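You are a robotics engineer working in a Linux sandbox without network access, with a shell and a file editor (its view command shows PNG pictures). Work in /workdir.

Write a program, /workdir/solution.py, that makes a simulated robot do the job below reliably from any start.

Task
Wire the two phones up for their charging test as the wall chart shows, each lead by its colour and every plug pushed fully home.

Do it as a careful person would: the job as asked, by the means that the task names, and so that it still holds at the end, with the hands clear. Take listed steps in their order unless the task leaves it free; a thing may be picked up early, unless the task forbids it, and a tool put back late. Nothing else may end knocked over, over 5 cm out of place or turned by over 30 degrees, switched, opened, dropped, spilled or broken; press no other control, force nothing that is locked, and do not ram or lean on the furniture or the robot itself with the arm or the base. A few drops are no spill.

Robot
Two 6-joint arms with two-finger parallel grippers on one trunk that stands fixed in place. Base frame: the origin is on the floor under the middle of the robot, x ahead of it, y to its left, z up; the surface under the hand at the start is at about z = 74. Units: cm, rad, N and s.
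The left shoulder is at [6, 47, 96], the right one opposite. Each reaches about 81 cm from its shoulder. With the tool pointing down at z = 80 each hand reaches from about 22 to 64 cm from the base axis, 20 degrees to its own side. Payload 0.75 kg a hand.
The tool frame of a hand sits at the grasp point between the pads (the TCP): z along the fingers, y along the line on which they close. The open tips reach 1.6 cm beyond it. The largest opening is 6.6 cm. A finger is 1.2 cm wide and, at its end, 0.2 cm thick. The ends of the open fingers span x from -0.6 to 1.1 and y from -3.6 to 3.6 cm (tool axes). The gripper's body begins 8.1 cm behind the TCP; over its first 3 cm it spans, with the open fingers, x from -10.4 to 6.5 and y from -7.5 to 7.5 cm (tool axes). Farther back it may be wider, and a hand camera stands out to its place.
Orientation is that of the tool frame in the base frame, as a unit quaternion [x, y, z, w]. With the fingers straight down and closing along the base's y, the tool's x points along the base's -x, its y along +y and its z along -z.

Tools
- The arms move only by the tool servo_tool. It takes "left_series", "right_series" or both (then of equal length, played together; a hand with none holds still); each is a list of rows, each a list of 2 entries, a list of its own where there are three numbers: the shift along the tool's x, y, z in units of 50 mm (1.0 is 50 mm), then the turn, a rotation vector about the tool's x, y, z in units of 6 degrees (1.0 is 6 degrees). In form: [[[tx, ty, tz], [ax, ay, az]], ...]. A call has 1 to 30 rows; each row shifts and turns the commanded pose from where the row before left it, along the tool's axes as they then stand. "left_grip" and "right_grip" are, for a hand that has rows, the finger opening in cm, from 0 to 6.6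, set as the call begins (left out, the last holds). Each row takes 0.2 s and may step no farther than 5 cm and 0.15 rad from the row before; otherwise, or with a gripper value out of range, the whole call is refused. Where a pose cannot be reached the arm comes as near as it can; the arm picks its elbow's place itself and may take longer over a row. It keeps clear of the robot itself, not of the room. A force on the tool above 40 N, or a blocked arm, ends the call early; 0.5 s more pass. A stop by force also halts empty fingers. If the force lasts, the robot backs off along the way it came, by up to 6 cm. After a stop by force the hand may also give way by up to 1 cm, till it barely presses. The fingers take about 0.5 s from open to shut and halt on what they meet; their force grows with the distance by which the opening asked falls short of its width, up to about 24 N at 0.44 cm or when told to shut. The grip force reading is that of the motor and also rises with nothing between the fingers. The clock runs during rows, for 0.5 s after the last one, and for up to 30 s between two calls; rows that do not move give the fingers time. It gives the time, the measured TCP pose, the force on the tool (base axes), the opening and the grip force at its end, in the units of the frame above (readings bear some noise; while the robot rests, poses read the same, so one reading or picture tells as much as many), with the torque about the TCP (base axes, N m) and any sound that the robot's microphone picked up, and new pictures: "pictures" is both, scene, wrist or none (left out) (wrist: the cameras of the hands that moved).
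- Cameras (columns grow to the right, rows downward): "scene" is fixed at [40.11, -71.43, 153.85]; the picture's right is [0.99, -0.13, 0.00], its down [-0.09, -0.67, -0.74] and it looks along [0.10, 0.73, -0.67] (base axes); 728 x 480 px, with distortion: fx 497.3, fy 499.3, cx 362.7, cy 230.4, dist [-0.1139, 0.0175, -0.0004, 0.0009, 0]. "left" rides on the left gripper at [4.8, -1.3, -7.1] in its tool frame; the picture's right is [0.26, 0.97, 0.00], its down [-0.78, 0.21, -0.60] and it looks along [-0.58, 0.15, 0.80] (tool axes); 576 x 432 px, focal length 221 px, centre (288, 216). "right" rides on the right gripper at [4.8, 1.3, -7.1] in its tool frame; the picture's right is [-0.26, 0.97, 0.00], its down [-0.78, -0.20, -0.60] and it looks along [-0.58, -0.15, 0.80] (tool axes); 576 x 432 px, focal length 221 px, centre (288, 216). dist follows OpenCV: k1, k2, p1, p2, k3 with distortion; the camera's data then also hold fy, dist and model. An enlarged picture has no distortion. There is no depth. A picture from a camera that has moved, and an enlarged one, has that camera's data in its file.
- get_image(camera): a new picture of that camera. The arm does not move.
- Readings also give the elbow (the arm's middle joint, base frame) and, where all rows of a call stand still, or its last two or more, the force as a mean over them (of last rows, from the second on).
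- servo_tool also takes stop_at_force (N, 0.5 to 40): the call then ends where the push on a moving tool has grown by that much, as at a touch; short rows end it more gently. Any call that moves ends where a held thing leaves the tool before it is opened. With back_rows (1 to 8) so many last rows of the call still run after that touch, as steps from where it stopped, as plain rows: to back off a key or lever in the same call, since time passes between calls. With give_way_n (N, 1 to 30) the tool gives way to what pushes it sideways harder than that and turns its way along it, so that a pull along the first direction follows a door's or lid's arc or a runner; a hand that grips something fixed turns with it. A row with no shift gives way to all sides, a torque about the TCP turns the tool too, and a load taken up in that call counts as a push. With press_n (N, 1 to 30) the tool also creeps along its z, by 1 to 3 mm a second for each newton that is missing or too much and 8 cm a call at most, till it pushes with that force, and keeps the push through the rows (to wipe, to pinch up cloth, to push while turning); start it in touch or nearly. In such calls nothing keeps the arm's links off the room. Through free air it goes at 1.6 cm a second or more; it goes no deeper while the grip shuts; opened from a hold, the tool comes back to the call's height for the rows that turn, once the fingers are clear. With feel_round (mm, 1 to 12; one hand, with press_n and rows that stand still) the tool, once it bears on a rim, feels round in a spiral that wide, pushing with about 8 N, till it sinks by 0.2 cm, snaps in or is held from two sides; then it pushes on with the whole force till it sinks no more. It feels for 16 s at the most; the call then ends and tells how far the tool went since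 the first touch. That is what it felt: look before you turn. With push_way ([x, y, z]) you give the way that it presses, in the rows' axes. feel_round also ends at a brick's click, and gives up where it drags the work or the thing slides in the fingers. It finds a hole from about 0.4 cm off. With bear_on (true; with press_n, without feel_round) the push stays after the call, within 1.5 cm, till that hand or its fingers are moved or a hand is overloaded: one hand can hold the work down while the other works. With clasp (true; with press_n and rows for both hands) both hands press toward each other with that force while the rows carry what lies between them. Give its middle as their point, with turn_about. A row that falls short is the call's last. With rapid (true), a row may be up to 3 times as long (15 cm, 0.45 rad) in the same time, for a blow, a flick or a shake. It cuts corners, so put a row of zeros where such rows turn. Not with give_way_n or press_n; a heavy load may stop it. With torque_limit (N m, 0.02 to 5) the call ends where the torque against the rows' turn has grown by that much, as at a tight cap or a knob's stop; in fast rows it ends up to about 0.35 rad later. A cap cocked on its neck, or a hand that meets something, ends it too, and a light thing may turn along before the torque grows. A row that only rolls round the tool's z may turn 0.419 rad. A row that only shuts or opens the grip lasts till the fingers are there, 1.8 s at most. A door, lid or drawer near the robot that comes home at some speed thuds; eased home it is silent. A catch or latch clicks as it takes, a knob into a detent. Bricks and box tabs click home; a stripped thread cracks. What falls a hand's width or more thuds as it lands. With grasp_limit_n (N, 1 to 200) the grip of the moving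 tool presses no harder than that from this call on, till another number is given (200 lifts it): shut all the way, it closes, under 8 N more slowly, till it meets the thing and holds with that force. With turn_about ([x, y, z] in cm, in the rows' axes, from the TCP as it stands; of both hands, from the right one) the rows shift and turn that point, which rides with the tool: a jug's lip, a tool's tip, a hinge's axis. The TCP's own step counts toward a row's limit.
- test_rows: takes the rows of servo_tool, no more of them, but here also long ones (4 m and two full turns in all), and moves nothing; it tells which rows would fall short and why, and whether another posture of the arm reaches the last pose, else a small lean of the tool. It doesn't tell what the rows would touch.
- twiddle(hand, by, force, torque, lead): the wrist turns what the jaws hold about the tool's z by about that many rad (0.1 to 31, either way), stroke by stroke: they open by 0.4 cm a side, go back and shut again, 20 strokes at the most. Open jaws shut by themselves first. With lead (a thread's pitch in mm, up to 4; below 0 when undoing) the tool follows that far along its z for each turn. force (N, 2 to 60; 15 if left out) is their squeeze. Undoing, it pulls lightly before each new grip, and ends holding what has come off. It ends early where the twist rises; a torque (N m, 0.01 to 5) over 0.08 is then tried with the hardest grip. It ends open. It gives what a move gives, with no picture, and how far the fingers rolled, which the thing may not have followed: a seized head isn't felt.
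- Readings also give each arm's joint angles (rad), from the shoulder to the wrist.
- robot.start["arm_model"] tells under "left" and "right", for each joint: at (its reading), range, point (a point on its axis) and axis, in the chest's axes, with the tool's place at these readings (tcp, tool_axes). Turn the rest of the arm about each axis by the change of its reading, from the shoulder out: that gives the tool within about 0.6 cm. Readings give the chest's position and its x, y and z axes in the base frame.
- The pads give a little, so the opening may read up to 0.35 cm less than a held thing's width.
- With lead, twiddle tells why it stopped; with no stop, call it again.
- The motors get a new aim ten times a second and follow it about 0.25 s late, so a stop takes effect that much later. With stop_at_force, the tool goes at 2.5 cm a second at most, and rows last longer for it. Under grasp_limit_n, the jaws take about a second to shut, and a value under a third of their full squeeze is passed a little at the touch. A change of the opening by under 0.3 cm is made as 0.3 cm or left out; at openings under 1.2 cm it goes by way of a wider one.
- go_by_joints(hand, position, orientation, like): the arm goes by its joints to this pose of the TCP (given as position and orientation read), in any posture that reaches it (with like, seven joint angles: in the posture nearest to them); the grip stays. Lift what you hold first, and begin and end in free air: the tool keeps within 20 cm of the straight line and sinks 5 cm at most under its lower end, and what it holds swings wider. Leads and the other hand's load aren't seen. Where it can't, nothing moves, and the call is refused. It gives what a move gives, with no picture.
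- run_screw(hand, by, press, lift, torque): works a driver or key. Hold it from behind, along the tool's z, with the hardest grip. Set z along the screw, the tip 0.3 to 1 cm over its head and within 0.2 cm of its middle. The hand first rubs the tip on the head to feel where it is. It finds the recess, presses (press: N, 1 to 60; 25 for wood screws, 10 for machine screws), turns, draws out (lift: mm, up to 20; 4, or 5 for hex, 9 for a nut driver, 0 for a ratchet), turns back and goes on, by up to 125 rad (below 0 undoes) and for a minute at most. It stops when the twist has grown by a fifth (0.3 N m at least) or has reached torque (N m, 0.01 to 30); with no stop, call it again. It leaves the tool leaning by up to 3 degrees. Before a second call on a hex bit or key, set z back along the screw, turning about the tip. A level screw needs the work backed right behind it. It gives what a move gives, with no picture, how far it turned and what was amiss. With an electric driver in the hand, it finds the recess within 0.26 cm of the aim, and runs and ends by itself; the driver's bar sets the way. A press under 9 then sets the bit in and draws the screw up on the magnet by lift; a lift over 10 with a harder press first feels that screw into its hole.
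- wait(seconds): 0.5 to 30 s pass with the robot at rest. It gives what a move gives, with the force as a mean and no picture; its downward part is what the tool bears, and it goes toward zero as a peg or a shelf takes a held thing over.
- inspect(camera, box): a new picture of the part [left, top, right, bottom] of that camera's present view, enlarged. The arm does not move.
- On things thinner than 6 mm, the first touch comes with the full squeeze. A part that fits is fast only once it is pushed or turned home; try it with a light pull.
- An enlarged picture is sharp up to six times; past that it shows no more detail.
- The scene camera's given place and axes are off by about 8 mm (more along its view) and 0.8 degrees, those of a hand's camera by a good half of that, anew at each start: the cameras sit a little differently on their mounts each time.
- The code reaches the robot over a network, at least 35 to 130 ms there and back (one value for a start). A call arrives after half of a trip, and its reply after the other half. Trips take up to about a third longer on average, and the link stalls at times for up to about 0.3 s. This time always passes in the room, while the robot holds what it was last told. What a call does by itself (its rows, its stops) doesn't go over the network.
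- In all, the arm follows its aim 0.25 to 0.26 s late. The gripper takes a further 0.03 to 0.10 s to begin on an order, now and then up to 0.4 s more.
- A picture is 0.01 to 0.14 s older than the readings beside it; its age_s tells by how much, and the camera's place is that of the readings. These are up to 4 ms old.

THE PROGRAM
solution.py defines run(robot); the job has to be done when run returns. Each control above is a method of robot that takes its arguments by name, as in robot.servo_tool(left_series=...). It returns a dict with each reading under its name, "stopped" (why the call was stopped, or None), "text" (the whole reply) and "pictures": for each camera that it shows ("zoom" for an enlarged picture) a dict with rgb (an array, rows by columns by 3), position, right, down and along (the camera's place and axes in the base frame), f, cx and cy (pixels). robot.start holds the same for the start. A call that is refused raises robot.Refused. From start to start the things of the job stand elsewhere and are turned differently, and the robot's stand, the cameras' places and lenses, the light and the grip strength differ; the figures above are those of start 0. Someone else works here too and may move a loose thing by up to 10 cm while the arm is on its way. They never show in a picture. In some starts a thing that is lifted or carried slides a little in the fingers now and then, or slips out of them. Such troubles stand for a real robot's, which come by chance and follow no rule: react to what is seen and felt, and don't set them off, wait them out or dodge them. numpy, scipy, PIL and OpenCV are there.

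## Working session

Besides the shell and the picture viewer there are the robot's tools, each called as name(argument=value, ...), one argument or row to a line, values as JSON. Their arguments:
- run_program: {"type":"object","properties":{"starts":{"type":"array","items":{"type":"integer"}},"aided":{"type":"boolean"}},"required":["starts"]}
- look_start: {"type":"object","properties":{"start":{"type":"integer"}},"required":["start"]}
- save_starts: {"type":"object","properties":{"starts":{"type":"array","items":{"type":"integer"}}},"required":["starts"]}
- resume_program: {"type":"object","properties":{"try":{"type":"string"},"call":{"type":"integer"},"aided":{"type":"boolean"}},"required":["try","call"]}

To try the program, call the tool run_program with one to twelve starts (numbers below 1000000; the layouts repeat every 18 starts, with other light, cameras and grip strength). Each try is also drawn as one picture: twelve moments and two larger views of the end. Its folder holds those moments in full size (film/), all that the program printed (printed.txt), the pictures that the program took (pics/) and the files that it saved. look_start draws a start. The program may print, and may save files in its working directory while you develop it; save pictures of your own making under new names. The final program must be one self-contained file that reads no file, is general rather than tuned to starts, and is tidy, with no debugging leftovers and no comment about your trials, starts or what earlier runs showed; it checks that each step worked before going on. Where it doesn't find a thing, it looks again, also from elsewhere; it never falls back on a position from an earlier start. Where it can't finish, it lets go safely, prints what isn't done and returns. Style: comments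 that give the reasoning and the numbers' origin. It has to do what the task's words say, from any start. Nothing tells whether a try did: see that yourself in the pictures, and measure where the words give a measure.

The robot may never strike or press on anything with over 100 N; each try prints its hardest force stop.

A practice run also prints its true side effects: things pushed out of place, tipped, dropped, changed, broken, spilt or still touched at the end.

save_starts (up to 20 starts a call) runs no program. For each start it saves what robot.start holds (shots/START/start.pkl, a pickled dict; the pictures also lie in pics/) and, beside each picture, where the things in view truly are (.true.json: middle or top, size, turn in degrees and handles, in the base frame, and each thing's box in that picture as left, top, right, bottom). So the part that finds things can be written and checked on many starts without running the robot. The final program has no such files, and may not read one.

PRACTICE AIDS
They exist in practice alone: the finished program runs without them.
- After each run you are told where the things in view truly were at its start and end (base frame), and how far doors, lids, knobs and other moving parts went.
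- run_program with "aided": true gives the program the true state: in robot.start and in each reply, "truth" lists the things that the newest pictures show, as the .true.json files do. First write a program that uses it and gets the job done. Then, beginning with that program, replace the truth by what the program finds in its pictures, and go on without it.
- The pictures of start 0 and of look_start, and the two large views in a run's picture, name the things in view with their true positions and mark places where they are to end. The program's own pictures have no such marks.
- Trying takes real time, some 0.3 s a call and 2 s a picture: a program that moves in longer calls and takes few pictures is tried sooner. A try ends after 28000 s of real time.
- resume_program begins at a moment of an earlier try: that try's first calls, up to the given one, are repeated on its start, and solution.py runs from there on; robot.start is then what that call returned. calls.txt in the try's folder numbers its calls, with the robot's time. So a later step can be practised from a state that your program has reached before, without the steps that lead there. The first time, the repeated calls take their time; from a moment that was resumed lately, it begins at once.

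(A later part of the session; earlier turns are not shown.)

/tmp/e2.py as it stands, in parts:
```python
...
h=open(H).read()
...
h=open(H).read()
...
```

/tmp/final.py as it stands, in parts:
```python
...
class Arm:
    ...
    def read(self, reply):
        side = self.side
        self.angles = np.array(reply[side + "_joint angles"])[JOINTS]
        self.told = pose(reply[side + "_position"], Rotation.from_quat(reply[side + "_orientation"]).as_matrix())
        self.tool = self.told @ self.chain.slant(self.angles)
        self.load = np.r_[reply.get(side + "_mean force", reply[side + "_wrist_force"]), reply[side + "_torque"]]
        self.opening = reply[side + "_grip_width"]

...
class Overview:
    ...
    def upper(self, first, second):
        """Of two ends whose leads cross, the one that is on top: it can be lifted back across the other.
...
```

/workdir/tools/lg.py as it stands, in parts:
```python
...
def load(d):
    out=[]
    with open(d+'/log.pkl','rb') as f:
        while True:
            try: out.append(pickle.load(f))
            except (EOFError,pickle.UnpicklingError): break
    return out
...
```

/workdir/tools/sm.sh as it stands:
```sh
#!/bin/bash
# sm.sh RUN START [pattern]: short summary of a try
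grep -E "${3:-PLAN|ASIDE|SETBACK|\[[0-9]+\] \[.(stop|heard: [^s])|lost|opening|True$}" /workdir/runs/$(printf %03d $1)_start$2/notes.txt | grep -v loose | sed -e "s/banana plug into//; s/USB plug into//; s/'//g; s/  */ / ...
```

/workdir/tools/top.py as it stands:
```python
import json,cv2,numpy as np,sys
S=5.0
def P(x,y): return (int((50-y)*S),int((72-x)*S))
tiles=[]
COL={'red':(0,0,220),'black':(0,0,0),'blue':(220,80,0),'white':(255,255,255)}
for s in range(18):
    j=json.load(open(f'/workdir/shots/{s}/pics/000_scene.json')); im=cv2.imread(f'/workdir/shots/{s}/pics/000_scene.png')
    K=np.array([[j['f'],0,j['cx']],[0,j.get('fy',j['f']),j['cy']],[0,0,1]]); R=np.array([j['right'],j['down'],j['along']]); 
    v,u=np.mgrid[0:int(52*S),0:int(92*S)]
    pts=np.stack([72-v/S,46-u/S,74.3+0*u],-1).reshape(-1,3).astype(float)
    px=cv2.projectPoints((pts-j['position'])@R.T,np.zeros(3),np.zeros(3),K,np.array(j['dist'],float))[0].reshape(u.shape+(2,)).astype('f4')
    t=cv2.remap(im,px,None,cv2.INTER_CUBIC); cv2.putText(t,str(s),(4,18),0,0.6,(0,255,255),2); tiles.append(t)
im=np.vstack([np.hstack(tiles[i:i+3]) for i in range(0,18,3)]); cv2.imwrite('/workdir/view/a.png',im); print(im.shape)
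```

```bash
cd /workdir && python3 - <<'E'
import json,glob,numpy as np
for s in range(18):
    t=json.load(open(f'/workdir/shots/{s}/pics/000_scene.true.json'))['things']
    d={}
    for th in t: d.setdefault(th['name'],[]).append(th)
    def c(n,i=0): return d[n][i]['centre'] if n in d else [np.nan]*3
    def sock(n,front,ys):
        th=d[n][0]; h=np.radians(th['yaw']+90); cx,cy,_=th['centre']
        return [(cx-front*np.cos(h)-y*np.sin(h), cy-front*np.sin(h)+y*np.cos(h), np.degrees(h)) for y in ys]
    m=sock('charge meter',7,[7.6,3.04,-2.85,-7.6]); h=sock('phone holder',7.6,[5.5,-5.5]); su=sock('bench supply',9.55,[3,-3])
    f=lambda p:'(%.0f,%.0f)'%(p[0],p[1])
    pl=lambda n,i=0:'(%.0f,%.0f,%+.0f)'%(*c(n,i)[:2],d[n][i]['yaw']+90) if n in d and len(d[n])>i else '-'
    print(s,'A',f(m[2]),'B',f(m[3]),'%+.0f'%m[0][2],'W',f(h[0]),'Bl',f(h[1]),'%+.0f'%h[0][2],'| bw',pl('blue wide usb plug'),'bs',pl('blue small usb plug'),'ww',pl('white wide usb plug'),'ws',pl('white small usb plug'),'| red',pl('red banana plug'),pl('red banana plug',1))
E
```

```text
0 A (51,3) B (51,-2) +0 W (54,-12) Bl (54,-23) +1 | bw (39,-3,+0) bs (39,-11,+0) ww (47,-22,-31) ws (43,-29,-31) | red (41,12,+11) (43,5,+11)Traceback (most recent call last):
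  File "<stdin>", line 10, in <module>
  File "<stdin>", line 8, in sock
KeyError: 'bench supply'
```

```bash
cd /workdir && for r in 32 33 34; do for d in runs/0${r}_start*; do s=${d##*start}; echo "== $r.$s (layout $((s%18)))"; bash tools/sm.sh $r $s 'PLAN|ASIDE|DRAW|SETBACK|UPPER' | grep -E 'blue|white|SETBACK|UPPER' | cut -c1-150; done; done 2>&1 | head -330
```

```text
== 32.10 (layout 10)
52 R PLAN blue wide meter OUT B 0.71 right 40 0 0.73
105 R PLAN white wide meter OUT A 0.32 right 76 0 0.64
419 R ASIDE white small holder white phone [ 48.97 -38.65 74.41] [ 0. 0. -45.9] [ 48. -42. 74.41] [ 0. 0. -8.9] 56 False
437 R PLAN blue small holder blue phone 0.72 right 70 0 0.72
481 R PLAN white small holder white phone 0.98 right 58 0 0.97
== 32.11 (layout 11)
53 R PLAN blue wide meter OUT B 0.78 right 70 0 0.89
255 R PLAN white wide meter OUT A 0.75 right 46 0 0.78
323 R ASIDE white small holder white phone [ 43.84 -32.5 74.41] [ 0. 0. -57.6] [ 40. -34. 74.41] [0. 0. 1.9] 64 False
344 R PLAN blue small holder blue phone 0.81 right 46 0 0.81
380 R PLAN white small holder white phone 0.98 right 58 0 0.97
== 32.12 (layout 12)
229 L SETBACK red supply PLUS the plug is not where it was
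316 L SETBACK red supply PLUS another cord lies across the plug
335 R ASIDE white small holder white phone [ 45.3 -40.77 74.41] [0. 0. 7.9] [ 39. -38. 74.41] [0. 0. 5.7] 76 False
364 R ASIDE white wide meter OUT A [ 43.85 -32.9 74.48] [ 0. 0. -1.1] [ 46. -29. 74.48] [0. 0. 1.7] 64 False
385 R PLAN blue small holder blue phone 0.71 right 70 0 0.74
435 R ASIDE blue wide meter OUT B [ 44.4 -13.6 74.48] [ 0. 0. 64.1] [ 48. -20. 74.48] [0. 0. 1.7] 64 False
459 R PLAN white wide meter OUT A 0.69 right 52 0 0.69
512 R ASIDE blue wide meter OUT B [43.64 -9.87 74.48] [ 0. 0. 59.1] [ 47. -17. 74.48] [0. 0. 2.5] 82 True
535 R PLAN blue wide meter OUT B 0.6 right 70 0 0.74
588 R PLAN white small holder white phone 0.8 right 40 0 0.8
== 32.15 (layout 15)
55 R PLAN blue wide meter OUT B 0.78 right 52 0 0.79
399 R ASIDE white wide meter OUT A [ 34.52 -33.46 74.48] [ 0. 0. 33.9] [ 39. -30. 74.48] [0. 0. 0.] 82 True
419 R PLAN white wide meter OUT A 0.77 right 58 0 0.83
480 R ASIDE white small holder white phone [ 38.08 -40.56 74.41] [ 0. 0. -71.1] [ 45. -42. 74.41] [ 0. 0. -2.] 56 False
498 R PLAN blue small holder blue phone 0.57 right 76 0 0.57
541 R ASIDE white small holder white phone [ 44.63 -40.86 74.41] [ 0. 0. -53.] [ 40. -42. 74.41] [ 0. 0. -2.] 82 True
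557 R PLAN white small holder white phone 0.94 right 52 0 0.94
== 32.16 (layout 16)
52 R PLAN blue wide meter OUT B 0.77 right 58 0 0.8
293 R PLAN white wide meter OUT A 0.4 right 46 0 0.91
338 R ASIDE white small holder white phone [ 44.22 -25.26 74.41] [ 0. 0. -52.7] [ 39. -27. 74.41] [ 0. 0. -6.5] 64 False
358 R PLAN blue small holder blue phone 0.98 right 58 0 0.97
397 R PLAN white small holder white phone 0.98 right 58 0 0.97
== 32.17 (layout 17)
53 R PLAN blue small holder blue phone 0.88 right 46 0 0.88
92 R PLAN white small holder white phone 0.98 right 58 0 0.97
331 R ASIDE white wide meter OUT A [ 39.32 -12.7 74.48] [ 0. 0. -4.3] [39. -8. 74.48] [ 0. 0. -0.2] 82 True
348 R ASIDE white wide meter OUT A [39.91 -7.39 74.48] [ 0. 0. 17.5] [40. -3. 74.48] [ 0. 0. -0.2] 82 True
371 R PLAN blue wide meter OUT B 0.66 right 64 0 0.82
417 R PLAN white wide meter OUT A 0.63 right 40 0 0.64
== 32.2 (layout 2)
52 R PLAN blue wide meter OUT B 0.77 right 52 0 0.77
103 R PLAN white wide meter OUT A 0.74 right 52 0 0.74
339 L SETBACK black meter MINUS the fingers have missed the plug
430 R ASIDE white small holder white phone [ 41.69 -38.45 74.41] [ 0. 0. -55.2] [ 40. -41. 74.41] [ 0. 0. -8.8] 64 False
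450 R PLAN blue small holder blue phone 0.81 right 46 0 0.81
488 R PLAN white small holder white phone 0.98 right 58 0 0.97
== 32.6 (layout 6)
52 R PLAN blue wide meter OUT B 0.91 right 58 0 0.91
315 R ASIDE blue small holder blue phone [ 40.2 -13.79 74.41] [ 0. 0. -70.8] [ 47. -14. 74.41] [ 0. 0. -0.2] 64 False
336 R PLAN white wide meter OUT A 0.54 right 52 0 0.77
382 R ASIDE white small holder white phone [ 41.04 -30.03 74.41] [ 0. 0. -63.5] [ 45. -25. 74.41] [ 0. 0. -0.2] 64 False
400 R PLAN blue small holder blue phone 0.69 right 46 0 0.88
440 R ASIDE white small holder white phone [ 45.55 -25.52 74.41] [ 0. 0. -43.5] [ 47. -17. 74.41] [0. 0. 0.] 82 True
456 R PLAN white small holder white phone 0.98 right 58 0 0.97
== 33.0 (layout 0)
52 R PLAN blue wide meter OUT B 0.87 right 52 0 0.87
382 R PLAN white wide meter OUT A 0.44 right 40 0 0.96
428 R ASIDE white small holder white phone [ 42.33 -25.49 74.41] [ 0. 0. -60.9] [ 41. -28. 74.41] [0. 0. 0.9] 64 False
448 R PLAN blue small holder blue phone 0.93 right 58 0 0.93
487 R PLAN white small holder white phone 0.98 right 58 0 0.97
== 33.1 (layout 1)
66 L UPPER red meter PLUS blue wide meter OUT B [np.int64(2), np.int64(1)]
66 L ASIDE blue wide meter OUT B [38.6 1.8 74.48] [0. 0. 1.7] [44. -4. 74.48] [ 0. 0. -3.6] 64 False
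293 R ASIDE white small holder white phone [ 45.75 -20.57 74.41] [0. 0. 8.3] [ 45. -17. 74.41] [0. 0. 5.7] 64 False
313 R PLAN blue small holder blue phone 0.87 right 64 0 0.87
357 R PLAN white wide meter OUT A 0.0 None 0 0 0.93
357 R ASIDE white wide meter OUT A [ 44.64 -12.66 74.48] [0. 0. 8.2] [40. 2. 74.48] [ 0. 0. -3.8] 64 False
376 R PLAN blue wide meter OUT B 0.7 right 40 0 0.7
424 R PLAN white wide meter OUT A 0.84 left 52 0 0.93
478 R PLAN white small holder white phone 0.98 right 58 0 0.97
== 33.10 (layout 10)
51 R PLAN blue wide meter OUT B 0.71 right 40 0 0.73
105 R PLAN white wide meter OUT A 0.32 right 76 0 0.64
133 L SETBACK white wide meter OUT A the plug has slid too far in the fingers
218 R PLAN white wide meter OUT A 0.52 right 52 0 0.61
275 R ASIDE white small holder white phone [ 46.79 -36.62 74.41] [ 0. 0. -44.5] [ 46. -42. 74.41] [ 0. 0. -8.8] 56 False
295 R PLAN blue small holder blue phone 0.74 right 70 0 0.74
337 R PLAN white small holder white phone 0.98 right 58 0 0.97
517 L SETBACK black supply MINUS the plug cannot be made out in the fingers
== 33.14 (layout 14)
54 R PLAN blue wide meter OUT B 0.29 left 40 0 0.29
105 R PLAN white wide meter OUT A 0.0 None 0 0 0.76
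105 R ASIDE white wide meter OUT A [ 47.88 -10.71 74.48] [ 0. 0. -5.] [40. 7. 74.48] [0. 0. 4.5] 64 False
132 R PLAN white wide meter OUT A 0.62 left 52 0 0.76
460 R ASIDE white small holder white phone [ 46.67 -18.83 74.41] [ 0. 0. -58.7] [ 44. -24. 74.41] [0. 0. 0.3] 64 False
478 R PLAN blue small holder blue phone 0.63 right 58 0 0.97
517 R PLAN white small holder white phone 0.88 right 46 0 0.97
== 33.15 (layout 15)
54 R PLAN blue wide meter OUT B 0.78 right 52 0 0.79
393 R ASIDE white wide meter OUT A [ 34.47 -33.49 74.48] [ 0. 0. 33.9] [ 39. -30. 74.48] [0. 0. 0.2] 82 True
413 R PLAN white wide meter OUT A 0.74 right 58 0 0.83
461 R ASIDE white small holder white phone [ 38.5 -40.46 74.41] [ 0. 0. -69.1] [ 41. -31. 74.41] [ 0. 0. -2.] 64 False
482 R PLAN blue small holder blue phone 0.57 right 76 0 0.57
526 R PLAN white small holder white phone 0.93 right 52 0 0.93
== 33.2 (layout 2)
52 R PLAN blue wide meter OUT B 0.77 right 52 0 0.77
106 R PLAN white wide meter OUT A 0.74 right 52 0 0.74
408 R ASIDE white small holder white phone [ 41.71 -38.41 74.41] [ 0. 0. -54.3] [ 40. -41. 74.41] [ 0. 0. -9.2] 64 False
429 R PLAN blue small holder blue phone 0.83 right 46 0 0.83
531 R PLAN white small holder white phone 0.98 right 58 0 0.97
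== 33.5 (layout 5)
52 R PLAN blue wide meter OUT B 0.49 right 46 0 0.95
105 R PLAN white wide meter OUT A 0.0 None 0 0 0.97
105 R ASIDE white wide meter OUT A [ 42.58 -13.37 74.48] [ 0. 0. -19.3] [35. 8. 74.48] [0. 0. 0.8] 64 False
126 R PLAN white wide meter OUT A 0.97 left 52 0 0.97
377 R ASIDE white small holder white phone [ 39.4 -18.02 74.41] [ 0. 0. -60.] [ 35. -19. 74.41] [0. 0. 0.1] 64 False
395 R PLAN blue small holder blue phone 0.98 right 58 0 0.97
433 R PLAN white small holder white phone 0.98 right 58 0 0.97
== 33.7 (layout 7)
67 L UPPER red meter PLUS blue wide meter OUT B [np.int64(2), np.int64(1)]
67 R ASIDE blue wide meter OUT B [39.56 -8.08 74.48] [ 0. 0. -17.] [ 43. -14. 74.48] [0. 0. 2.3] 64 False
343 R ASIDE white small holder white phone [ 42.29 -32.41 74.41] [ 0. 0. -12.6] [ 40. -40. 74.41] [ 0. 0. -2.3] 64 False
365 R PLAN blue small holder blue phone 0.57 right 76 0 0.57
415 R ASIDE blue wide meter OUT B [ 42.34 -12.78 74.48] [ 0. 0. 45.2] [ 38. -12. 74.48] [0. 0. 2.2] 64 False
437 R PLAN white wide meter OUT A 0.58 right 52 0 0.65
486 R ASIDE white small holder white phone [ 40.17 -38.38 74.41] [ 0. 0. -72.6] [ 39. -40. 74.41] [ 0. 0. -2.4] 82 True
507 R PLAN blue wide meter OUT B 0.59 right 46 0 0.79
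566 R PLAN white small holder white phone 0.0 None 0 0 0.95
566 R DRAW white small holder white phone [ 41.43 -36.46 74.41] [ 0. 0. -66.9] [-4.8 0. 1.36] [ 0. 146. 0.]
578 R PLAN white small holder white phone 0.95 right 58 0 0.95
654 R PLAN blue small holder blue phone 0.57 right 76 0 0.57
== 34.1003 (layout 13)
67 L UPPER red meter PLUS blue wide meter OUT B [np.int64(2), np.int64(1)]
67 R ASIDE blue wide meter OUT B [39.76 -3.06 74.48] [ 0. 0. 29.2] [42. -8. 74.48] [0. 0. 0.1] 82 True
285 R ASIDE white wide meter OUT A [ 44.19 -26.01 74.48] [ 0. 0. -22.6] [ 40. -20. 74.48] [ 0. 0. -0.1] 64 False
305 R PLAN blue small holder blue phone 0.88 right 46 0 0.88
343 R ASIDE blue wide meter OUT B [41.91 -7.44 74.48] [ 0. 0. 41.4] [38. -5. 74.48] [ 0. 0. -0.1] 64 False
364 R PLAN white wide meter OUT A 0.69 right 46 0 0.69
409 R ASIDE white small holder white phone [ 40.87 -31.46 74.41] [ 0. 0. -69.9] [ 39. -34. 74.41] [ 0. 0. -0.4] 82 True
426 R PLAN blue wide meter OUT B 0.76 right 64 0 0.89
479 R ASIDE white small holder white phone [ 41.51 -29.09 74.41] [ 0. 0. -63.4] [ 40. -33. 74.41] [ 0. 0. -0.4] 48 True
491 L SETBACK white small holder white phone the plug is not where it was
501 R PLAN white small holder white phone 0.3 right 40 0 0.97
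505 L SETBACK white small holder white phone the plug is not where it was
515 R PLAN white small holder white phone 0.34 right 40 0 0.97
519 L SETBACK white small holder white phone the plug is not where it was
529 R PLAN white small holder white phone 0.35 right 40 0 0.97
533 L SETBACK white small holder white phone the plug is not where it was
543 R PLAN white small holder white phone 0.29 right 40 0 0.97
547 L SETBACK white small holder white phone the plug is not where it was
557 R PLAN white small holder white phone 0.32 right 40 0 0.97
561 L SETBACK white small holder white phone the plug is not where it was
== 34.111 (layout 3)
53 R PLAN blue wide meter OUT B 0.41 left 46 0 0.54
107 R PLAN white wide meter OUT A 0.0 None 0 0 0.92
107 R ASIDE white wide meter OUT A [ 41.57 -14.24 74.48] [ 0. 0. -6.] [34. 8. 74.48] [0. 0. 2.8] 64 False
131 R PLAN white wide meter OUT A 0.92 left 52 0 0.92
389 R ASIDE white small holder white phone [ 38.21 -18.9 74.41] [ 0. 0. -70.] [ 36. -22. 74.41] [0. 0. 3.9] 64 False
407 R PLAN blue small holder blue phone 0.98 right 58 0 0.97
444 R PLAN white small holder white phone 0.98 right 58 0 0.97
== 34.112 (layout 4)
67 L UPPER red meter PLUS blue wide meter OUT B [np.int64(2), np.int64(1)]
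67 L ASIDE blue wide meter OUT B [42.33 3.56 74.48] [ 0. 0. 10.7] [41. -3. 74.48] [0. 0. 4.3] 64 False
139 L SETBACK black meter MINUS the arm was held up on its way to the plug
166 L SETBACK black meter MINUS the plug is not where it was
355 R PLAN blue wide meter OUT B 0.47 left 46 0 0.59
405 R PLAN white wide meter OUT A 0.0 None 0 0 0.93
405 R ASIDE white wide meter OUT A [ 41.92 -14.2 74.48] [0. 0. 0.1] [37. 6. 74.48] [0. 0. 3.7] 64 False
426 R PLAN blue small holder blue phone 0.81 right 58 0 0.97
468 R PLAN white wide meter OUT A 0.0 None 0 0 0.93
468 R ASIDE white wide meter OUT A [43.03 -6.31 74.48] [0. 0. 7.3] [39. 8. 74.48] [0. 0. 3.7] 56 False
487 R PLAN white wide meter OUT A 0.93 left 52 0 0.93
535 R PLAN white small holder white phone 0.98 right 58 0 0.97
== 34.116 (layout 8)
53 R PLAN blue wide meter OUT B 0.49 right 52 0 0.79
101 R PLAN white wide meter OUT A 0.43 right 40 0 0.43
354 R ASIDE white small holder white phone [ 43.32 -27.43 74.41] [ 0. 0. -65.4] [ 42. -30. 74.41] [ 0. 0. -4.6] 64 False
372 R PLAN blue small holder blue phone 0.98 right 58 0 0.97
409 R PLAN white small holder white phone 0.98 right 58 0 0.97
== 34.117 (layout 9)
213 R PLAN blue wide meter OUT B 0.78 left 46 0 0.78
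269 R ASIDE blue small holder blue phone [39.72 -8.16 74.41] [ 0. 0. -43.2] [44. -4. 74.41] [ 0. 0. -4.4] 64 False
290 R PLAN white wide meter OUT A 0.0 None 0 0 0.94
290 R ASIDE white wide meter OUT A [ 40.01 -14.03 74.48] [0. 0. 7.4] [37. 5. 74.48] [0. 0. 0.6] 64 False
310 R PLAN blue small holder blue phone 0.91 right 58 0 0.97
349 R PLAN white wide meter OUT A 0.0 None 0 0 0.94
349 R ASIDE white wide meter OUT A [42.25 -4.44 74.48] [ 0. 0. 21.6] [38. 7. 74.48] [0. 0. 0.6] 64 False
368 R PLAN white wide meter OUT A 0.94 left 52 0 0.94
418 R PLAN white small holder white phone 0.86 right 52 0 0.86
== 34.121 (layout 13)
63 L UPPER red meter PLUS blue wide meter OUT B [np.int64(2), np.int64(1)]
63 R ASIDE blue wide meter OUT B [39.45 -2.86 74.48] [ 0. 0. 29.4] [42. -8. 74.48] [0. 0. 0.1] 82 True
280 R ASIDE white wide meter OUT A [ 44.12 -26.01 74.48] [ 0. 0. -22.6] [ 40. -20. 74.48] [0. 0. 0.] 64 False
301 R PLAN white wide meter OUT A 0.7 right 46 0 0.7
351 R ASIDE white small holder white phone [ 40.74 -31.42 74.41] [ 0. 0. -70.2] [ 39. -35. 74.41] [ 0. 0. -0.9] 64 False
370 R PLAN blue small holder blue phone 0.89 right 52 0 0.89
408 R PLAN blue wide meter OUT B 0.79 right 40 0 0.89
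452 R PLAN white small holder white phone 0.98 right 58 0 0.97
== 34.133 (layout 7)
67 L UPPER red meter PLUS blue wide meter OUT B [np.int64(2), np.int64(1)]
67 R ASIDE blue wide meter OUT B [39.35 -7.9 74.48] [ 0. 0. -16.6] [ 43. -14. 74.48] [0. 0. 2.7] 64 False
293 R ASIDE white small holder white phone [ 42.2 -32.3 74.41] [ 0. 0. -12.2] [ 40. -40. 74.41] [ 0. 0. -2.] 64 False
316 R PLAN blue small holder blue phone 0.57 right 76 0 0.57
358 R ASIDE blue wide meter OUT B [ 42.27 -12.7 74.48] [ 0. 0. 44.2] [ 38. -12. 74.48] [0. 0. 2.7] 64 False
379 R PLAN white wide meter OUT A 0.55 right 52 0 0.66
437 R ASIDE white small holder white phone [ 40.31 -38.44 74.41] [ 0. 0. -72.1] [ 38. -40. 74.41] [ 0. 0. -2.2] 82 True
454 R PLAN blue wide meter OUT B 0.53 right 70 0 0.77
470 L SETBACK blue wide meter OUT B another cord lies across the plug
481 R PLAN blue wide meter OUT B 0.52 right 52 0 0.79
536 R PLAN white small holder white phone 0.92 right 58 0 0.92
== 34.140 (layout 14)
52 R PLAN blue wide meter OUT B 0.31 left 40 0 0.31
106 R PLAN white wide meter OUT A 0.0 None 0 0 0.76
106 R ASIDE white wide meter OUT A [ 47.65 -10.96 74.48] [ 0. 0. -5.6] [40. 6. 74.48] [0. 0. 4.1] 64 False
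127 R PLAN white wide meter OUT A 0.62 left 52 0 0.76
491 R ASIDE white small holder white phone [ 46.39 -19.21 74.41] [ 0. 0. -57.3] [ 44. -24. 74.41] [ 0. 0. -0.6] 64 False
509 R ASIDE white small holder white phone [ 46.35 -23.18 74.41] [ 0. 0. -50.9] [ 42. -24. 74.41] [ 0. 0. -0.6] 64 False
527 R PLAN blue small holder blue phone 0.68 right 58 0 0.97
566 R PLAN white small holder white phone 0.98 right 58 0 0.97
== 34.205 (layout 7)
66 L UPPER red meter PLUS blue wide meter OUT B [np.int64(2), np.int64(1)]
66 R ASIDE blue wide meter OUT B [39.49 -7.99 74.48] [ 0. 0. -17.] [ 43. -14. 74.48] [0. 0. 2.7] 64 False
288 R ASIDE white small holder white phone [ 42.32 -32.3 74.41] [ 0. 0. -12.4] [ 40. -40. 74.41] [ 0. 0. -2.] 64 False
310 R PLAN blue small holder blue phone 0.57 right 76 0 0.57
351 R ASIDE blue wide meter OUT B [ 41.97 -12.95 74.48] [ 0. 0. 46.] [ 38. -12. 74.48] [0. 0. 2.5] 64 False
372 R PLAN white wide meter OUT A 0.58 right 52 0 0.65
421 R PLAN blue wide meter OUT B 0.52 right 70 0 0.78
469 R ASIDE white small holder white phone [ 40.47 -35.94 74.41] [ -0. -0. -94.8] [ 40. -40. 74.41] [ 0. 0. -1.9] 82 True
482 L SETBACK white small holder white phone the fingers have missed the plug
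492 R PLAN white small holder white phone 0.0 None 0 0 0.91
492 R DRAW white small holder white phone [ 41.66 -35.89 74.41] [ 0. 0. -89.7] [-4.8 0. 1.36] [ 0. 146. 0.]
494 L SETBACK white small holder white phone the plug is not where it was
504 R PLAN white small holder white phone 0.0 None 0 0 0.92
504 R DRAW white small holder white phone [ 41.64 -35.85 74.41] [ 0. 0. -89.7] [-4.8 0. 1.36] [ 0. 146. 0.]
506 L SETBACK white small holder white phone the plug is not where it was
516 R PLAN white small holder white phone 0.0 None 0 0 0.91
516 R DRAW white small holder white phone [ 41.64 -35.86 74.41] [ 0. 0. -89.7] [-4.8 0. 1.36] [ 0. 146. 0.]
518 L SETBACK white small holder white phone the plug is not where it was
528 R PLAN white small holder white phone 0.0 None 0 0 0.91
528 L SETBACK white small holder white phone the socket cannot be reached with the plug
537 R PLAN white small holder white phone 0.0 None 0 0 0.92
537 L SETBACK white small holder white phone the socket cannot be reached with the plug
== 34.318 (layout 12)
315 R PLAN blue small holder blue phone 0.7 right 70 0 0.72
361 R ASIDE blue wide meter OUT B [ 44.37 -13.76 74.48] [ 0. 0. 64.1] [ 38. -15. 74.48] [0. 0. 2.5] 64 False
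380 R ASIDE blue wide meter OUT B [ 38.54 -13.5 74.48] [ 0. 0. 60.5] [ 43. -23. 74.48] [0. 0. 2.5] 64 False
399 R PLAN white wide meter OUT A 0.49 right 52 0 0.76
447 R PLAN white small holder white phone 0.76 right 40 0 0.76
484 R PLAN blue wide meter OUT B 0.55 right 70 0 0.74
558 L SETBACK white wide meter OUT A a cord is caught in the fingers
622 L SETBACK white wide meter OUT A a cord is caught in the fingers
660 L SETBACK white wide meter OUT A a cord is caught in the fingers
```

```bash
cd /workdir && cat > tools/lay.py <<'E'
import json,glob,numpy as np
for s in range(18):
    d={}
    for cam in ('scene','left','right'):
        t=json.load(open(f'/workdir/shots/{s}/pics/000_{cam}.true.json'))['things']
        for th in t:
            if not any(np.allclose(o['centre'],th['centre']) for o in d.get(th['name'],[])): d.setdefault(th['name'],[]).append(th)
    def c(n,i=0): return d[n][i]['centre'] if n in d else [np.nan]*3
    def sock(n,front,ys):
        if n not in d: return [(np.nan,)*3]*len(ys)
        th=d[n][0]; h=np.radians(th['yaw']+90); cx,cy,_=th['centre']
        return [(cx-front*np.cos(h)-y*np.sin(h), cy-front*np.sin(h)+y*np.cos(h), np.degrees(h)) for y in ys]
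    m=sock('charge meter',7,[7.6,3.04,-2.85,-7.6]); h=sock('phone holder',7.6,[5.5,-5.5]); su=sock('bench supply',9.55,[3,-3])
    f=lambda p:'(%.0f,%.0f)'%(p[0],p[1])
    pl=lambda n,i=0:'(%.0f,%.0f,%+.0f)'%(*c(n,i)[:2],d[n][i]['yaw']+90) if n in d and len(d[n])>i else '-'
    print(s,'A',f(m[2]),'B',f(m[3]),'%+.0f'%m[0][2],'W',f(h[0]),'Bl',f(h[1]),'%+.0f'%h[0][2],'| bw',pl('blue wide usb plug'),'bs',pl('blue small usb plug'),'ww',pl('white wide usb plug'),'ws',pl('white small usb plug'))
    print('     S-',f(su[0]),'S+',f(su[1]),'M-',f(m[0]),'M+',f(m[1]),'| black',pl('black banana plug'),pl('black banana plug',1),'red',pl('red banana plug'),pl('red banana plug',1))
E
python3 tools/lay.py; grep -n "CORD_LENGTH\|CORD_WIDTH" src/30_shapes.py src/20_view.py
```

```text
0 A (51,3) B (51,-2) +0 W (54,-12) Bl (54,-23) +1 | bw (39,-3,+0) bs (39,-11,+0) ww (47,-22,-31) ws (43,-29,-31)
     S- (51,29) S+ (51,23) M- (51,13) M+ (51,9) | black (43,31,-15) (41,24,-15) red (41,12,+11) (43,5,+11)
1 A (53,2) B (52,-2) -4 W (54,-14) Bl (55,-25) +5 | bw (37,2,+2) bs (37,-6,+2) ww (43,-13,+8) ws (44,-21,+8)
     S- (nan,nan) S+ (nan,nan) M- (53,13) M+ (53,8) | black (35,29,+24) (38,21,+24) red (41,8,+17) (44,0,+17)
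2 A (51,-12) B (51,-17) +0 W (55,-26) Bl (53,-37) -8 | bw (39,-15,-9) bs (38,-23,-9) ww (42,-30,-2) ws (41,-38,-2)
     S- (54,12) S+ (55,6) M- (51,-2) M+ (51,-6) | black (46,12,-13) (45,4,-13) red (42,-3,-31) (38,-10,-31)
3 A (54,6) B (54,1) +2 W (51,-10) Bl (51,-21) +4 | bw (42,-2,+0) bs (42,-10,+0) ww (40,-14,-6) ws (39,-22,-6)
     S- (52,32) S+ (53,26) M- (53,17) M+ (53,12) | black (38,34,-1) (38,26,-1) red (45,21,-15) (43,14,-15)
4 A (53,8) B (53,3) +4 W (nan,nan) Bl (nan,nan) +nan | bw (41,3,+10) bs (42,-5,+10) ww (40,-14,-1) ws (40,-22,-1)
     S- (51,33) S+ (52,27) M- (52,18) M+ (53,14) | black (40,24,-22) (37,16,-22) red (44,7,+4) (45,-1,+4)
5 A (51,8) B (51,3) +0 W (51,-8) Bl (50,-19) -1 | bw (42,-1,+19) bs (44,-8,+17) ww (42,-13,-12) ws (40,-20,-12)
     S- (56,32) S+ (58,26) M- (51,18) M+ (51,14) | black (45,36,+10) (46,29,+10) red (39,21,+15) (41,13,+15)
6 A (51,-2) B (51,-7) +0 W (50,-20) Bl (50,-30) +0 | bw (45,-8,-15) bs (40,-15,-15) ww (38,-25,+22) ws (41,-32,+22)
     S- (58,23) S+ (57,17) M- (51,8) M+ (51,4) | black (46,30,+14) (48,22,+14) red (42,6,+28) (42,-2,+34)
7 A (51,-8) B (52,-12) +3 W (nan,nan) Bl (nan,nan) +nan | bw (38,-7,-16) bs (36,-15,-12) ww (43,-24,-12) ws (41,-32,-12)
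     S- (51,18) S+ (51,12) M- (51,3) M+ (51,-2) | black (42,14,-8) (41,6,-8) red (43,-2,+0) (44,-10,+5)
8 A (55,2) B (56,-3) +5 W (55,-13) Bl (54,-24) -5 | bw (46,-4,-24) bs (43,-11,-24) ww (46,-19,-31) ws (42,-26,-31)
     S- (57,27) S+ (58,21) M- (54,12) M+ (55,7) | black (46,33,+9) (47,26,+9) red (48,16,-10) (47,8,-10)
9 A (52,8) B (52,3) +1 W (58,-8) Bl (57,-19) -4 | bw (39,2,-8) bs (38,-6,-8) ww (39,-13,+8) ws (40,-21,+8)
     S- (57,33) S+ (58,27) M- (52,19) M+ (52,14) | black (36,34,+12) (38,26,+12) red (46,13,-6) (46,5,-6)
10 A (54,-13) B (54,-18) +0 W (58,-27) Bl (57,-38) -9 | bw (50,-18,+14) bs (52,-26,+14) ww (46,-32,+23) ws (49,-40,+23)
     S- (56,11) S+ (57,5) M- (54,-2) M+ (54,-7) | black (40,13,+35) (44,6,+31) red (45,-1,+2) (45,-9,-1)
11 A (51,-4) B (51,-9) +3 W (54,-19) Bl (54,-30) +1 | bw (37,-8,+37) bs (42,-14,+37) ww (42,-26,+0) ws (42,-34,+0)
     S- (51,22) S+ (53,16) M- (50,6) M+ (50,2) | black (42,24,+6) (43,16,+6) red (44,6,+5) (44,-2,+5)
12 A (51,-12) B (51,-16) +2 W (55,-28) Bl (56,-39) +5 | bw (44,-14,+21) bs (46,-22,+21) ww (43,-33,+8) ws (44,-41,+8)
     S- (51,14) S+ (52,8) M- (50,-1) M+ (51,-6) | black (43,13,-27) (39,6,-27) red (46,1,-16) (44,-6,-16)
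13 A (51,-2) B (51,-7) +0 W (nan,nan) Bl (nan,nan) +nan | bw (38,-4,+28) bs (38,-12,+22) ww (42,-26,-23) ws (39,-33,-23)
     S- (56,22) S+ (57,16) M- (51,8) M+ (51,4) | black (43,29,+0) (43,21,+0) red (42,3,+8) (43,-4,+10)
14 A (56,8) B (56,4) +4 W (54,-8) Bl (54,-19) -1 | bw (44,6,+0) bs (44,-2,+0) ww (46,-11,-5) ws (46,-19,-5)
     S- (58,33) S+ (58,27) M- (55,19) M+ (56,14) | black (41,24,-14) (39,17,-13) red (50,20,+2) (50,12,+2)
15 A (51,-12) B (51,-17) +0 W (50,-27) Bl (50,-38) -2 | bw (39,-18,+14) bs (41,-26,+14) ww (33,-34,+34) ws (38,-41,+34)
     S- (nan,nan) S+ (nan,nan) M- (51,-2) M+ (51,-6) | black (42,12,+27) (45,5,+27) red (42,-3,+28) (46,-10,+28)
16 A (51,-1) B (50,-6) -10 W (55,-18) Bl (54,-29) -7 | bw (39,-4,-22) bs (35,-11,-24) ww (47,-21,-20) ws (44,-28,-20)
     S- (51,23) S+ (51,17) M- (52,9) M+ (52,5) | black (41,28,+8) (42,20,+8) red (37,10,+27) (43,4,+27)
17 A (51,-2) B (51,-7) +0 W (48,-18) Bl (48,-29) +1 | bw (46,-6,-11) bs (44,-14,-11) ww (38,-12,-12) ws (36,-20,-12)
     S- (52,22) S+ (52,16) M- (51,8) M+ (51,4) | black (47,27,-23) (44,19,-23) red (46,5,-1) (46,-3,-1)
src/30_shapes.py:7:CORD_WIDTH = 0.4
src/30_shapes.py:8:CORD_LENGTH = 37.0  # between the plugs' sleeves
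src/30_shapes.py:109:        back, half = self.length + self.SLEEVE, CORD_WIDTH / 2 + 0.01
```

```bash
cd /workdir && python3 tools/top.py 2>&1 | tail -3; cat tools/ov.py | head -30
```

```text
(1560, 1380, 3)
"""ov.py RUN.START side cols scale [from to]: the overview pictures of a run (the whole picture before 'loose' notes), cropped"""
import sys,re; sys.path.insert(0,'/workdir/tools'); from lg import *; from mont import mont
d=rundir(sys.argv[1]); L=load(d); side=sys.argv[2]; lo,hi=(int(sys.argv[5]),int(sys.argv[6])) if len(sys.argv)>6 else (0,1e9)
ns=[int(l.split()[0]) for l in open(d+'/notes.txt') if ' OPTIONS' in l and l.split()[1]==side]
ims=[];lab=[]
for n in ns:
    while L[n][1]!='get_image': n-=1
    if lo<=n<=hi:
        im=getpic(L,n)['rgb'][:230,60:520]; ims.append(np.ascontiguousarray(im[::-1,::-1])); lab.append(str(n))
mont(ims,'view/a.png',int(sys.argv[3]),float(sys.argv[4]),lab)
```

View /workdir/view/a.png

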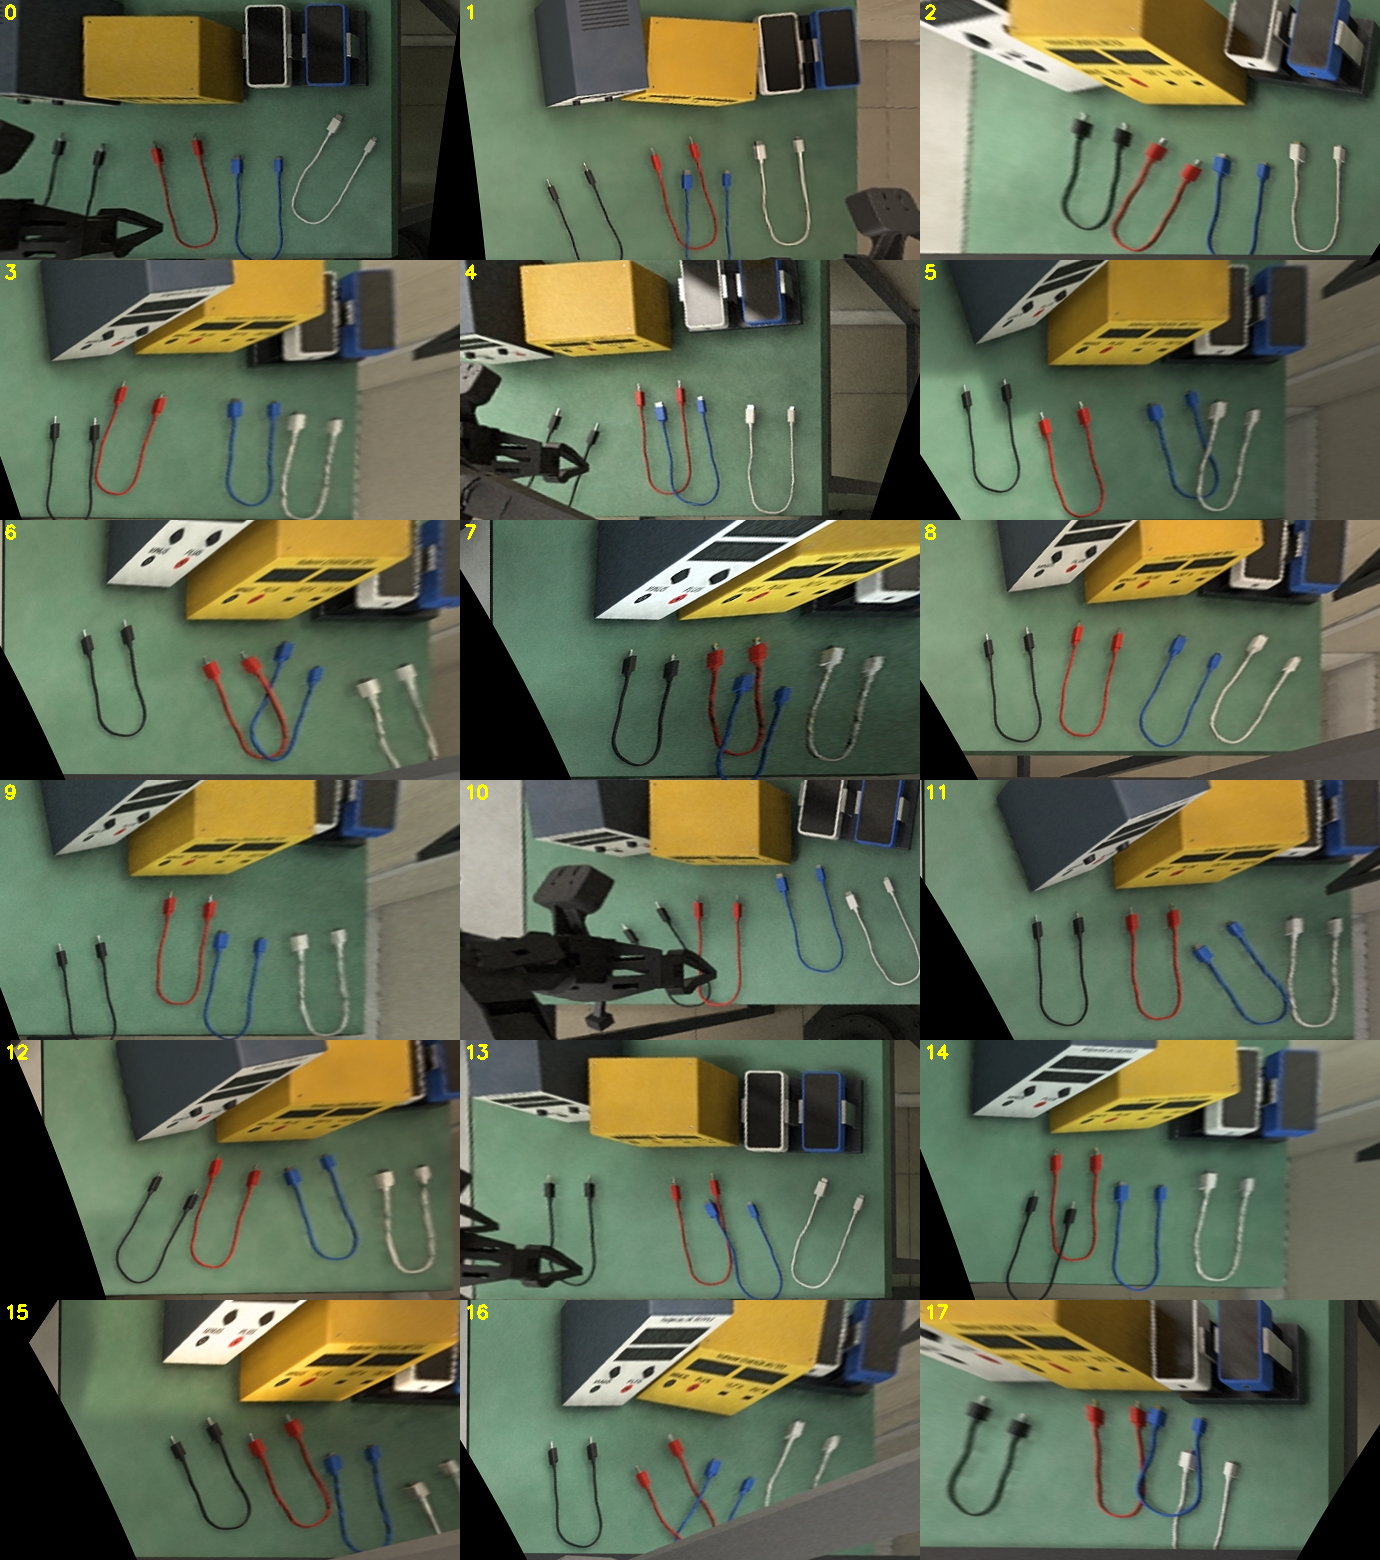

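```bash
cd /workdir && for r in 32 33 34; do for d in runs/0${r}_start*; do s=${d##*start}; echo -n "$r.$s (L$((s%18))): "; python3 - $d <<'E'
import sys,re
out=[]
ab={'black supply':'bl','black meter':'br','red supply':'rl','red meter':'rr','blue wide':'bw','blue small':'bs','white wide':'ww','white small':'ws'}
L=open(sys.argv[1]+'/notes.txt').read().splitlines()
for i,l in enumerate(L):
    w=l.split()
    if len(w)>4 and w[2] in('PLAN','ASIDE','DRAW','SETBACK'):
        n=ab.get(w[3]+' '+w[4],'?')
        if w[2]=='PLAN':
            if i+1<len(L) and ('ASIDE' in L[i+1] or 'DRAW' in L[i+1]): continue
            out.append(n.upper()+('(l)' if ' left ' in l else '(r)'))
        else: out.append({'ASIDE':'a:','DRAW':'d:','SETBACK':'!'}[w[2]]+n)
print(' '.join(out))
E
done; done | sort -t L -k2 -n
```

```text
33.0 (L0): BW(r) a:? ?(l) a:? a:? ?(l) ?(l) ?(l) WW(r) a:ws BS(r) WS(r)
33.1 (L1): a:bw ?(l) ?(l) ?(l) ?(l) a:ws BS(r) a:ww BW(r) WW(l) WS(r)
32.2 (L2): BW(r) WW(r) ?(l) a:? a:? ?(l) ?(l) !? ?(l) a:ws BS(r) WS(r) ?(l)
33.2 (L2): BW(r) WW(r) ?(l) a:? a:? ?(l) ?(l) a:ws BS(r) ?(l) WS(r)
34.111 (L3): BW(l) a:ww WW(l) ?(l) ?(l) ?(l) ?(l) a:ws BS(r) WS(r)
34.112 (L4): a:bw ?(l) ?(l) !? ?(l) !? a:? ?(l) a:? ?(l) BW(l) a:ww BS(r) a:ww WW(l) WS(r) ?(l)
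33.5 (L5): BW(r) a:ww WW(l) ?(l) ?(l) ?(l) ?(l) a:ws BS(r) WS(r)
32.6 (L6): BW(r) ?(l) ?(l) ?(r) ?(l) a:bs WW(r) a:ws BS(r) a:ws WS(r)
33.7 (L7): a:bw ?(l) ?(l) ?(l) ?(l) a:ws BS(r) a:bw WW(r) a:ws BW(r) d:ws WS(r) BS(r)
34.133 (L7): a:bw ?(l) ?(l) ?(l) ?(l) a:ws BS(r) a:bw WW(r) a:ws BW(r) !bw BW(r) WS(r)
34.205 (L7): a:bw ?(l) ?(l) ?(l) ?(l) a:ws BS(r) a:bw WW(r) BW(r) a:ws !ws d:ws !ws d:ws !ws d:ws !ws WS(r) !ws WS(r) !ws
34.116 (L8): BW(r) WW(r) ?(l) ?(l) ?(l) ?(l) a:ws BS(r) WS(r)
34.117 (L9): ?(l) ?(l) ?(l) BW(l) a:bs a:ww BS(r) a:ww WW(l) WS(r) ?(l)
32.10 (L10): BW(r) WW(r) ?(r) a:? ?(l) ?(l) ?(l) a:ws BS(r) WS(r)
33.10 (L10): BW(r) WW(r) !ww ?(r) WW(r) a:ws BS(r) WS(r) a:? ?(l) ?(l) ?(l) !? ?(l)
32.11 (L11): BW(r) ?(l) ?(l) ?(l) WW(r) a:ws BS(r) WS(r) ?(l)
32.12 (L12): ?(r) ?(l) a:? a:? ?(l) !? ?(l) ?(l) !? a:ws a:ww BS(r) a:bw WW(r) a:bw BW(r) WS(r) ?(l)
34.318 (L12): ?(r) ?(l) a:? a:? ?(l) ?(l) BS(r) a:bw a:bw WW(r) WS(r) BW(r) !ww !ww !ww
34.1003 (L13): a:bw ?(l) ?(l) ?(l) ?(l) a:ww BS(r) a:bw WW(r) a:ws BW(r) a:ws !ws WS(r) !ws WS(r) !ws WS(r) !ws WS(r) !ws WS(r) !ws
34.121 (L13): a:bw ?(l) ?(l) ?(l) ?(l) a:ww WW(r) a:ws BS(r) BW(r) WS(r)
33.14 (L14): BW(l) a:ww WW(l) ?(l) a:? ?(l) a:? ?(l) ?(l) a:ws BS(r) WS(r)
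34.140 (L14): BW(l) a:ww WW(l) ?(l) a:? ?(l) a:? ?(l) ?(l) a:ws a:ws BS(r) WS(r)
32.15 (L15): BW(r) ?(l) a:? a:? ?(r) a:? ?(l) ?(l) a:ww WW(r) a:ws BS(r) a:ws WS(r)
33.15 (L15): BW(r) ?(l) a:? a:? a:? ?(l) ?(r) ?(l) a:ww WW(r) a:ws BS(r) WS(r)
32.16 (L16): BW(r) ?(l) ?(l) ?(l) ?(l) WW(r) a:ws BS(r) WS(r)
32.17 (L17): BS(r) WS(r) ?(l) ?(l) ?(l) ?(l) a:ww a:ww BW(r) WW(r)
```

```bash
cd /workdir && cat > tools/order.py <<'E'
"""order.py RUN...: the order of moves in each try"""
import sys,re,glob
ab={'black supply':'bl','black meter':'br','red supply':'rl','red meter':'rr','blue meter':'bw','blue holder':'bs','white meter':'ww','white holder':'ws'}
rows=[]
for r in sys.argv[1:]:
  for d in glob.glob('/workdir/runs/%03d_start*'%int(r)):
    s=int(d.split('start')[1]); out=[]
    try: L=open(d+'/notes.txt').read().splitlines()
    except OSError: continue
    for i,l in enumerate(L):
        w=l.split()
        if len(w)>4 and w[2] in('PLAN','ASIDE','DRAW','SETBACK'):
            n=ab.get(w[3]+' '+(w[5] if len(w)>5 and w[4] in('wide','small','banana') else w[4]),'?')
            if w[2]=='PLAN':
                if i+1<len(L) and ('ASIDE' in L[i+1] or 'DRAW' in L[i+1]): continue
                out.append(n.upper()+('(l)' if ' left ' in l else '(r)'))
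            else: out.append({'ASIDE':'a:','DRAW':'d:','SETBACK':'!'}[w[2]]+n)
    rows.append((s%18,f'{r}.{s} (L{s%18}): '+' '.join(out)))
for _,l in sorted(rows): print(l)
E
python3 tools/order.py 32 33 34
```

```text
33.0 (L0): ?(r) a:? ?(l) a:? a:? ?(l) ?(l) ?(l) ?(r) a:? ?(r) ?(r)
33.1 (L1): a:? ?(l) ?(l) ?(l) ?(l) a:? ?(r) a:? ?(r) ?(l) ?(r)
32.2 (L2): ?(r) ?(r) ?(l) a:? a:? ?(l) ?(l) !? ?(l) a:? ?(r) ?(r) ?(l)
33.2 (L2): ?(r) ?(r) ?(l) a:? a:? ?(l) ?(l) a:? ?(r) ?(l) ?(r)
34.111 (L3): ?(l) a:? ?(l) ?(l) ?(l) ?(l) ?(l) a:? ?(r) ?(r)
34.112 (L4): a:? ?(l) ?(l) !? ?(l) !? a:? ?(l) a:? ?(l) ?(l) a:? ?(r) a:? ?(l) ?(r) ?(l)
33.5 (L5): ?(r) a:? ?(l) ?(l) ?(l) ?(l) ?(l) a:? ?(r) ?(r)
32.6 (L6): ?(r) ?(l) ?(l) ?(r) ?(l) a:? ?(r) a:? ?(r) a:? ?(r)
33.7 (L7): a:? ?(l) ?(l) ?(l) ?(l) a:? ?(r) a:? ?(r) a:? ?(r) d:? ?(r) ?(r)
34.133 (L7): a:? ?(l) ?(l) ?(l) ?(l) a:? ?(r) a:? ?(r) a:? ?(r) !? ?(r) ?(r)
34.205 (L7): a:? ?(l) ?(l) ?(l) ?(l) a:? ?(r) a:? ?(r) ?(r) a:? !? d:? !? d:? !? d:? !? ?(r) !? ?(r) !?
34.116 (L8): ?(r) ?(r) ?(l) ?(l) ?(l) ?(l) a:? ?(r) ?(r)
34.117 (L9): ?(l) ?(l) ?(l) ?(l) a:? a:? ?(r) a:? ?(l) ?(r) ?(l)
32.10 (L10): ?(r) ?(r) ?(r) a:? ?(l) ?(l) ?(l) a:? ?(r) ?(r)
33.10 (L10): ?(r) ?(r) !? ?(r) ?(r) a:? ?(r) ?(r) a:? ?(l) ?(l) ?(l) !? ?(l)
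32.11 (L11): ?(r) ?(l) ?(l) ?(l) ?(r) a:? ?(r) ?(r) ?(l)
32.12 (L12): ?(r) ?(l) a:? a:? ?(l) !? ?(l) ?(l) !? a:? a:? ?(r) a:? ?(r) a:? ?(r) ?(r) ?(l)
34.318 (L12): ?(r) ?(l) a:? a:? ?(l) ?(l) ?(r) a:? a:? ?(r) ?(r) ?(r) !? !? !?
34.1003 (L13): a:? ?(l) ?(l) ?(l) ?(l) a:? ?(r) a:? ?(r) a:? ?(r) a:? !? ?(r) !? ?(r) !? ?(r) !? ?(r) !? ?(r) !?
34.121 (L13): a:? ?(l) ?(l) ?(l) ?(l) a:? ?(r) a:? ?(r) ?(r) ?(r)
33.14 (L14): ?(l) a:? ?(l) ?(l) a:? ?(l) a:? ?(l) ?(l) a:? ?(r) ?(r)
34.140 (L14): ?(l) a:? ?(l) ?(l) a:? ?(l) a:? ?(l) ?(l) a:? a:? ?(r) ?(r)
32.15 (L15): ?(r) ?(l) a:? a:? ?(r) a:? ?(l) ?(l) a:? ?(r) a:? ?(r) a:? ?(r)
33.15 (L15): ?(r) ?(l) a:? a:? a:? ?(l) ?(r) ?(l) a:? ?(r) a:? ?(r) ?(r)
32.16 (L16): ?(r) ?(l) ?(l) ?(l) ?(l) ?(r) a:? ?(r) ?(r)
32.17 (L17): ?(r) ?(r) ?(l) ?(l) ?(l) ?(l) a:? a:? ?(r) ?(r)
```

```bash
cd /workdir && grep -m3 -E "PLAN|ASIDE" runs/034_start111/notes.txt; cat tools/sm.sh
```

```text
53 R PLAN blue wide USB plug into meter OUT B 0.41 left 46 0 0.54
107 R PLAN white wide USB plug into meter OUT A 0.0 None 0 0 0.92
107 R ASIDE white wide USB plug into meter OUT A [ 41.57 -14.24  74.48] [ 0.  0. -6.] [34.    8.   74.48] [0.  0.  2.8] 64 False
#!/bin/bash
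# sm.sh RUN START [pattern]: short summary of a try
grep -E "${3:-PLAN|ASIDE|SETBACK|\[[0-9]+\] \[.(stop|heard: [^s])|lost|opening|True$}" /workdir/runs/$(printf %03d $1)_start$2/notes.txt | grep -v loose | sed -e "s/banana plug into//; s/USB plug into//; s/'//g; s/  */ /g" | cut -c1-130
```

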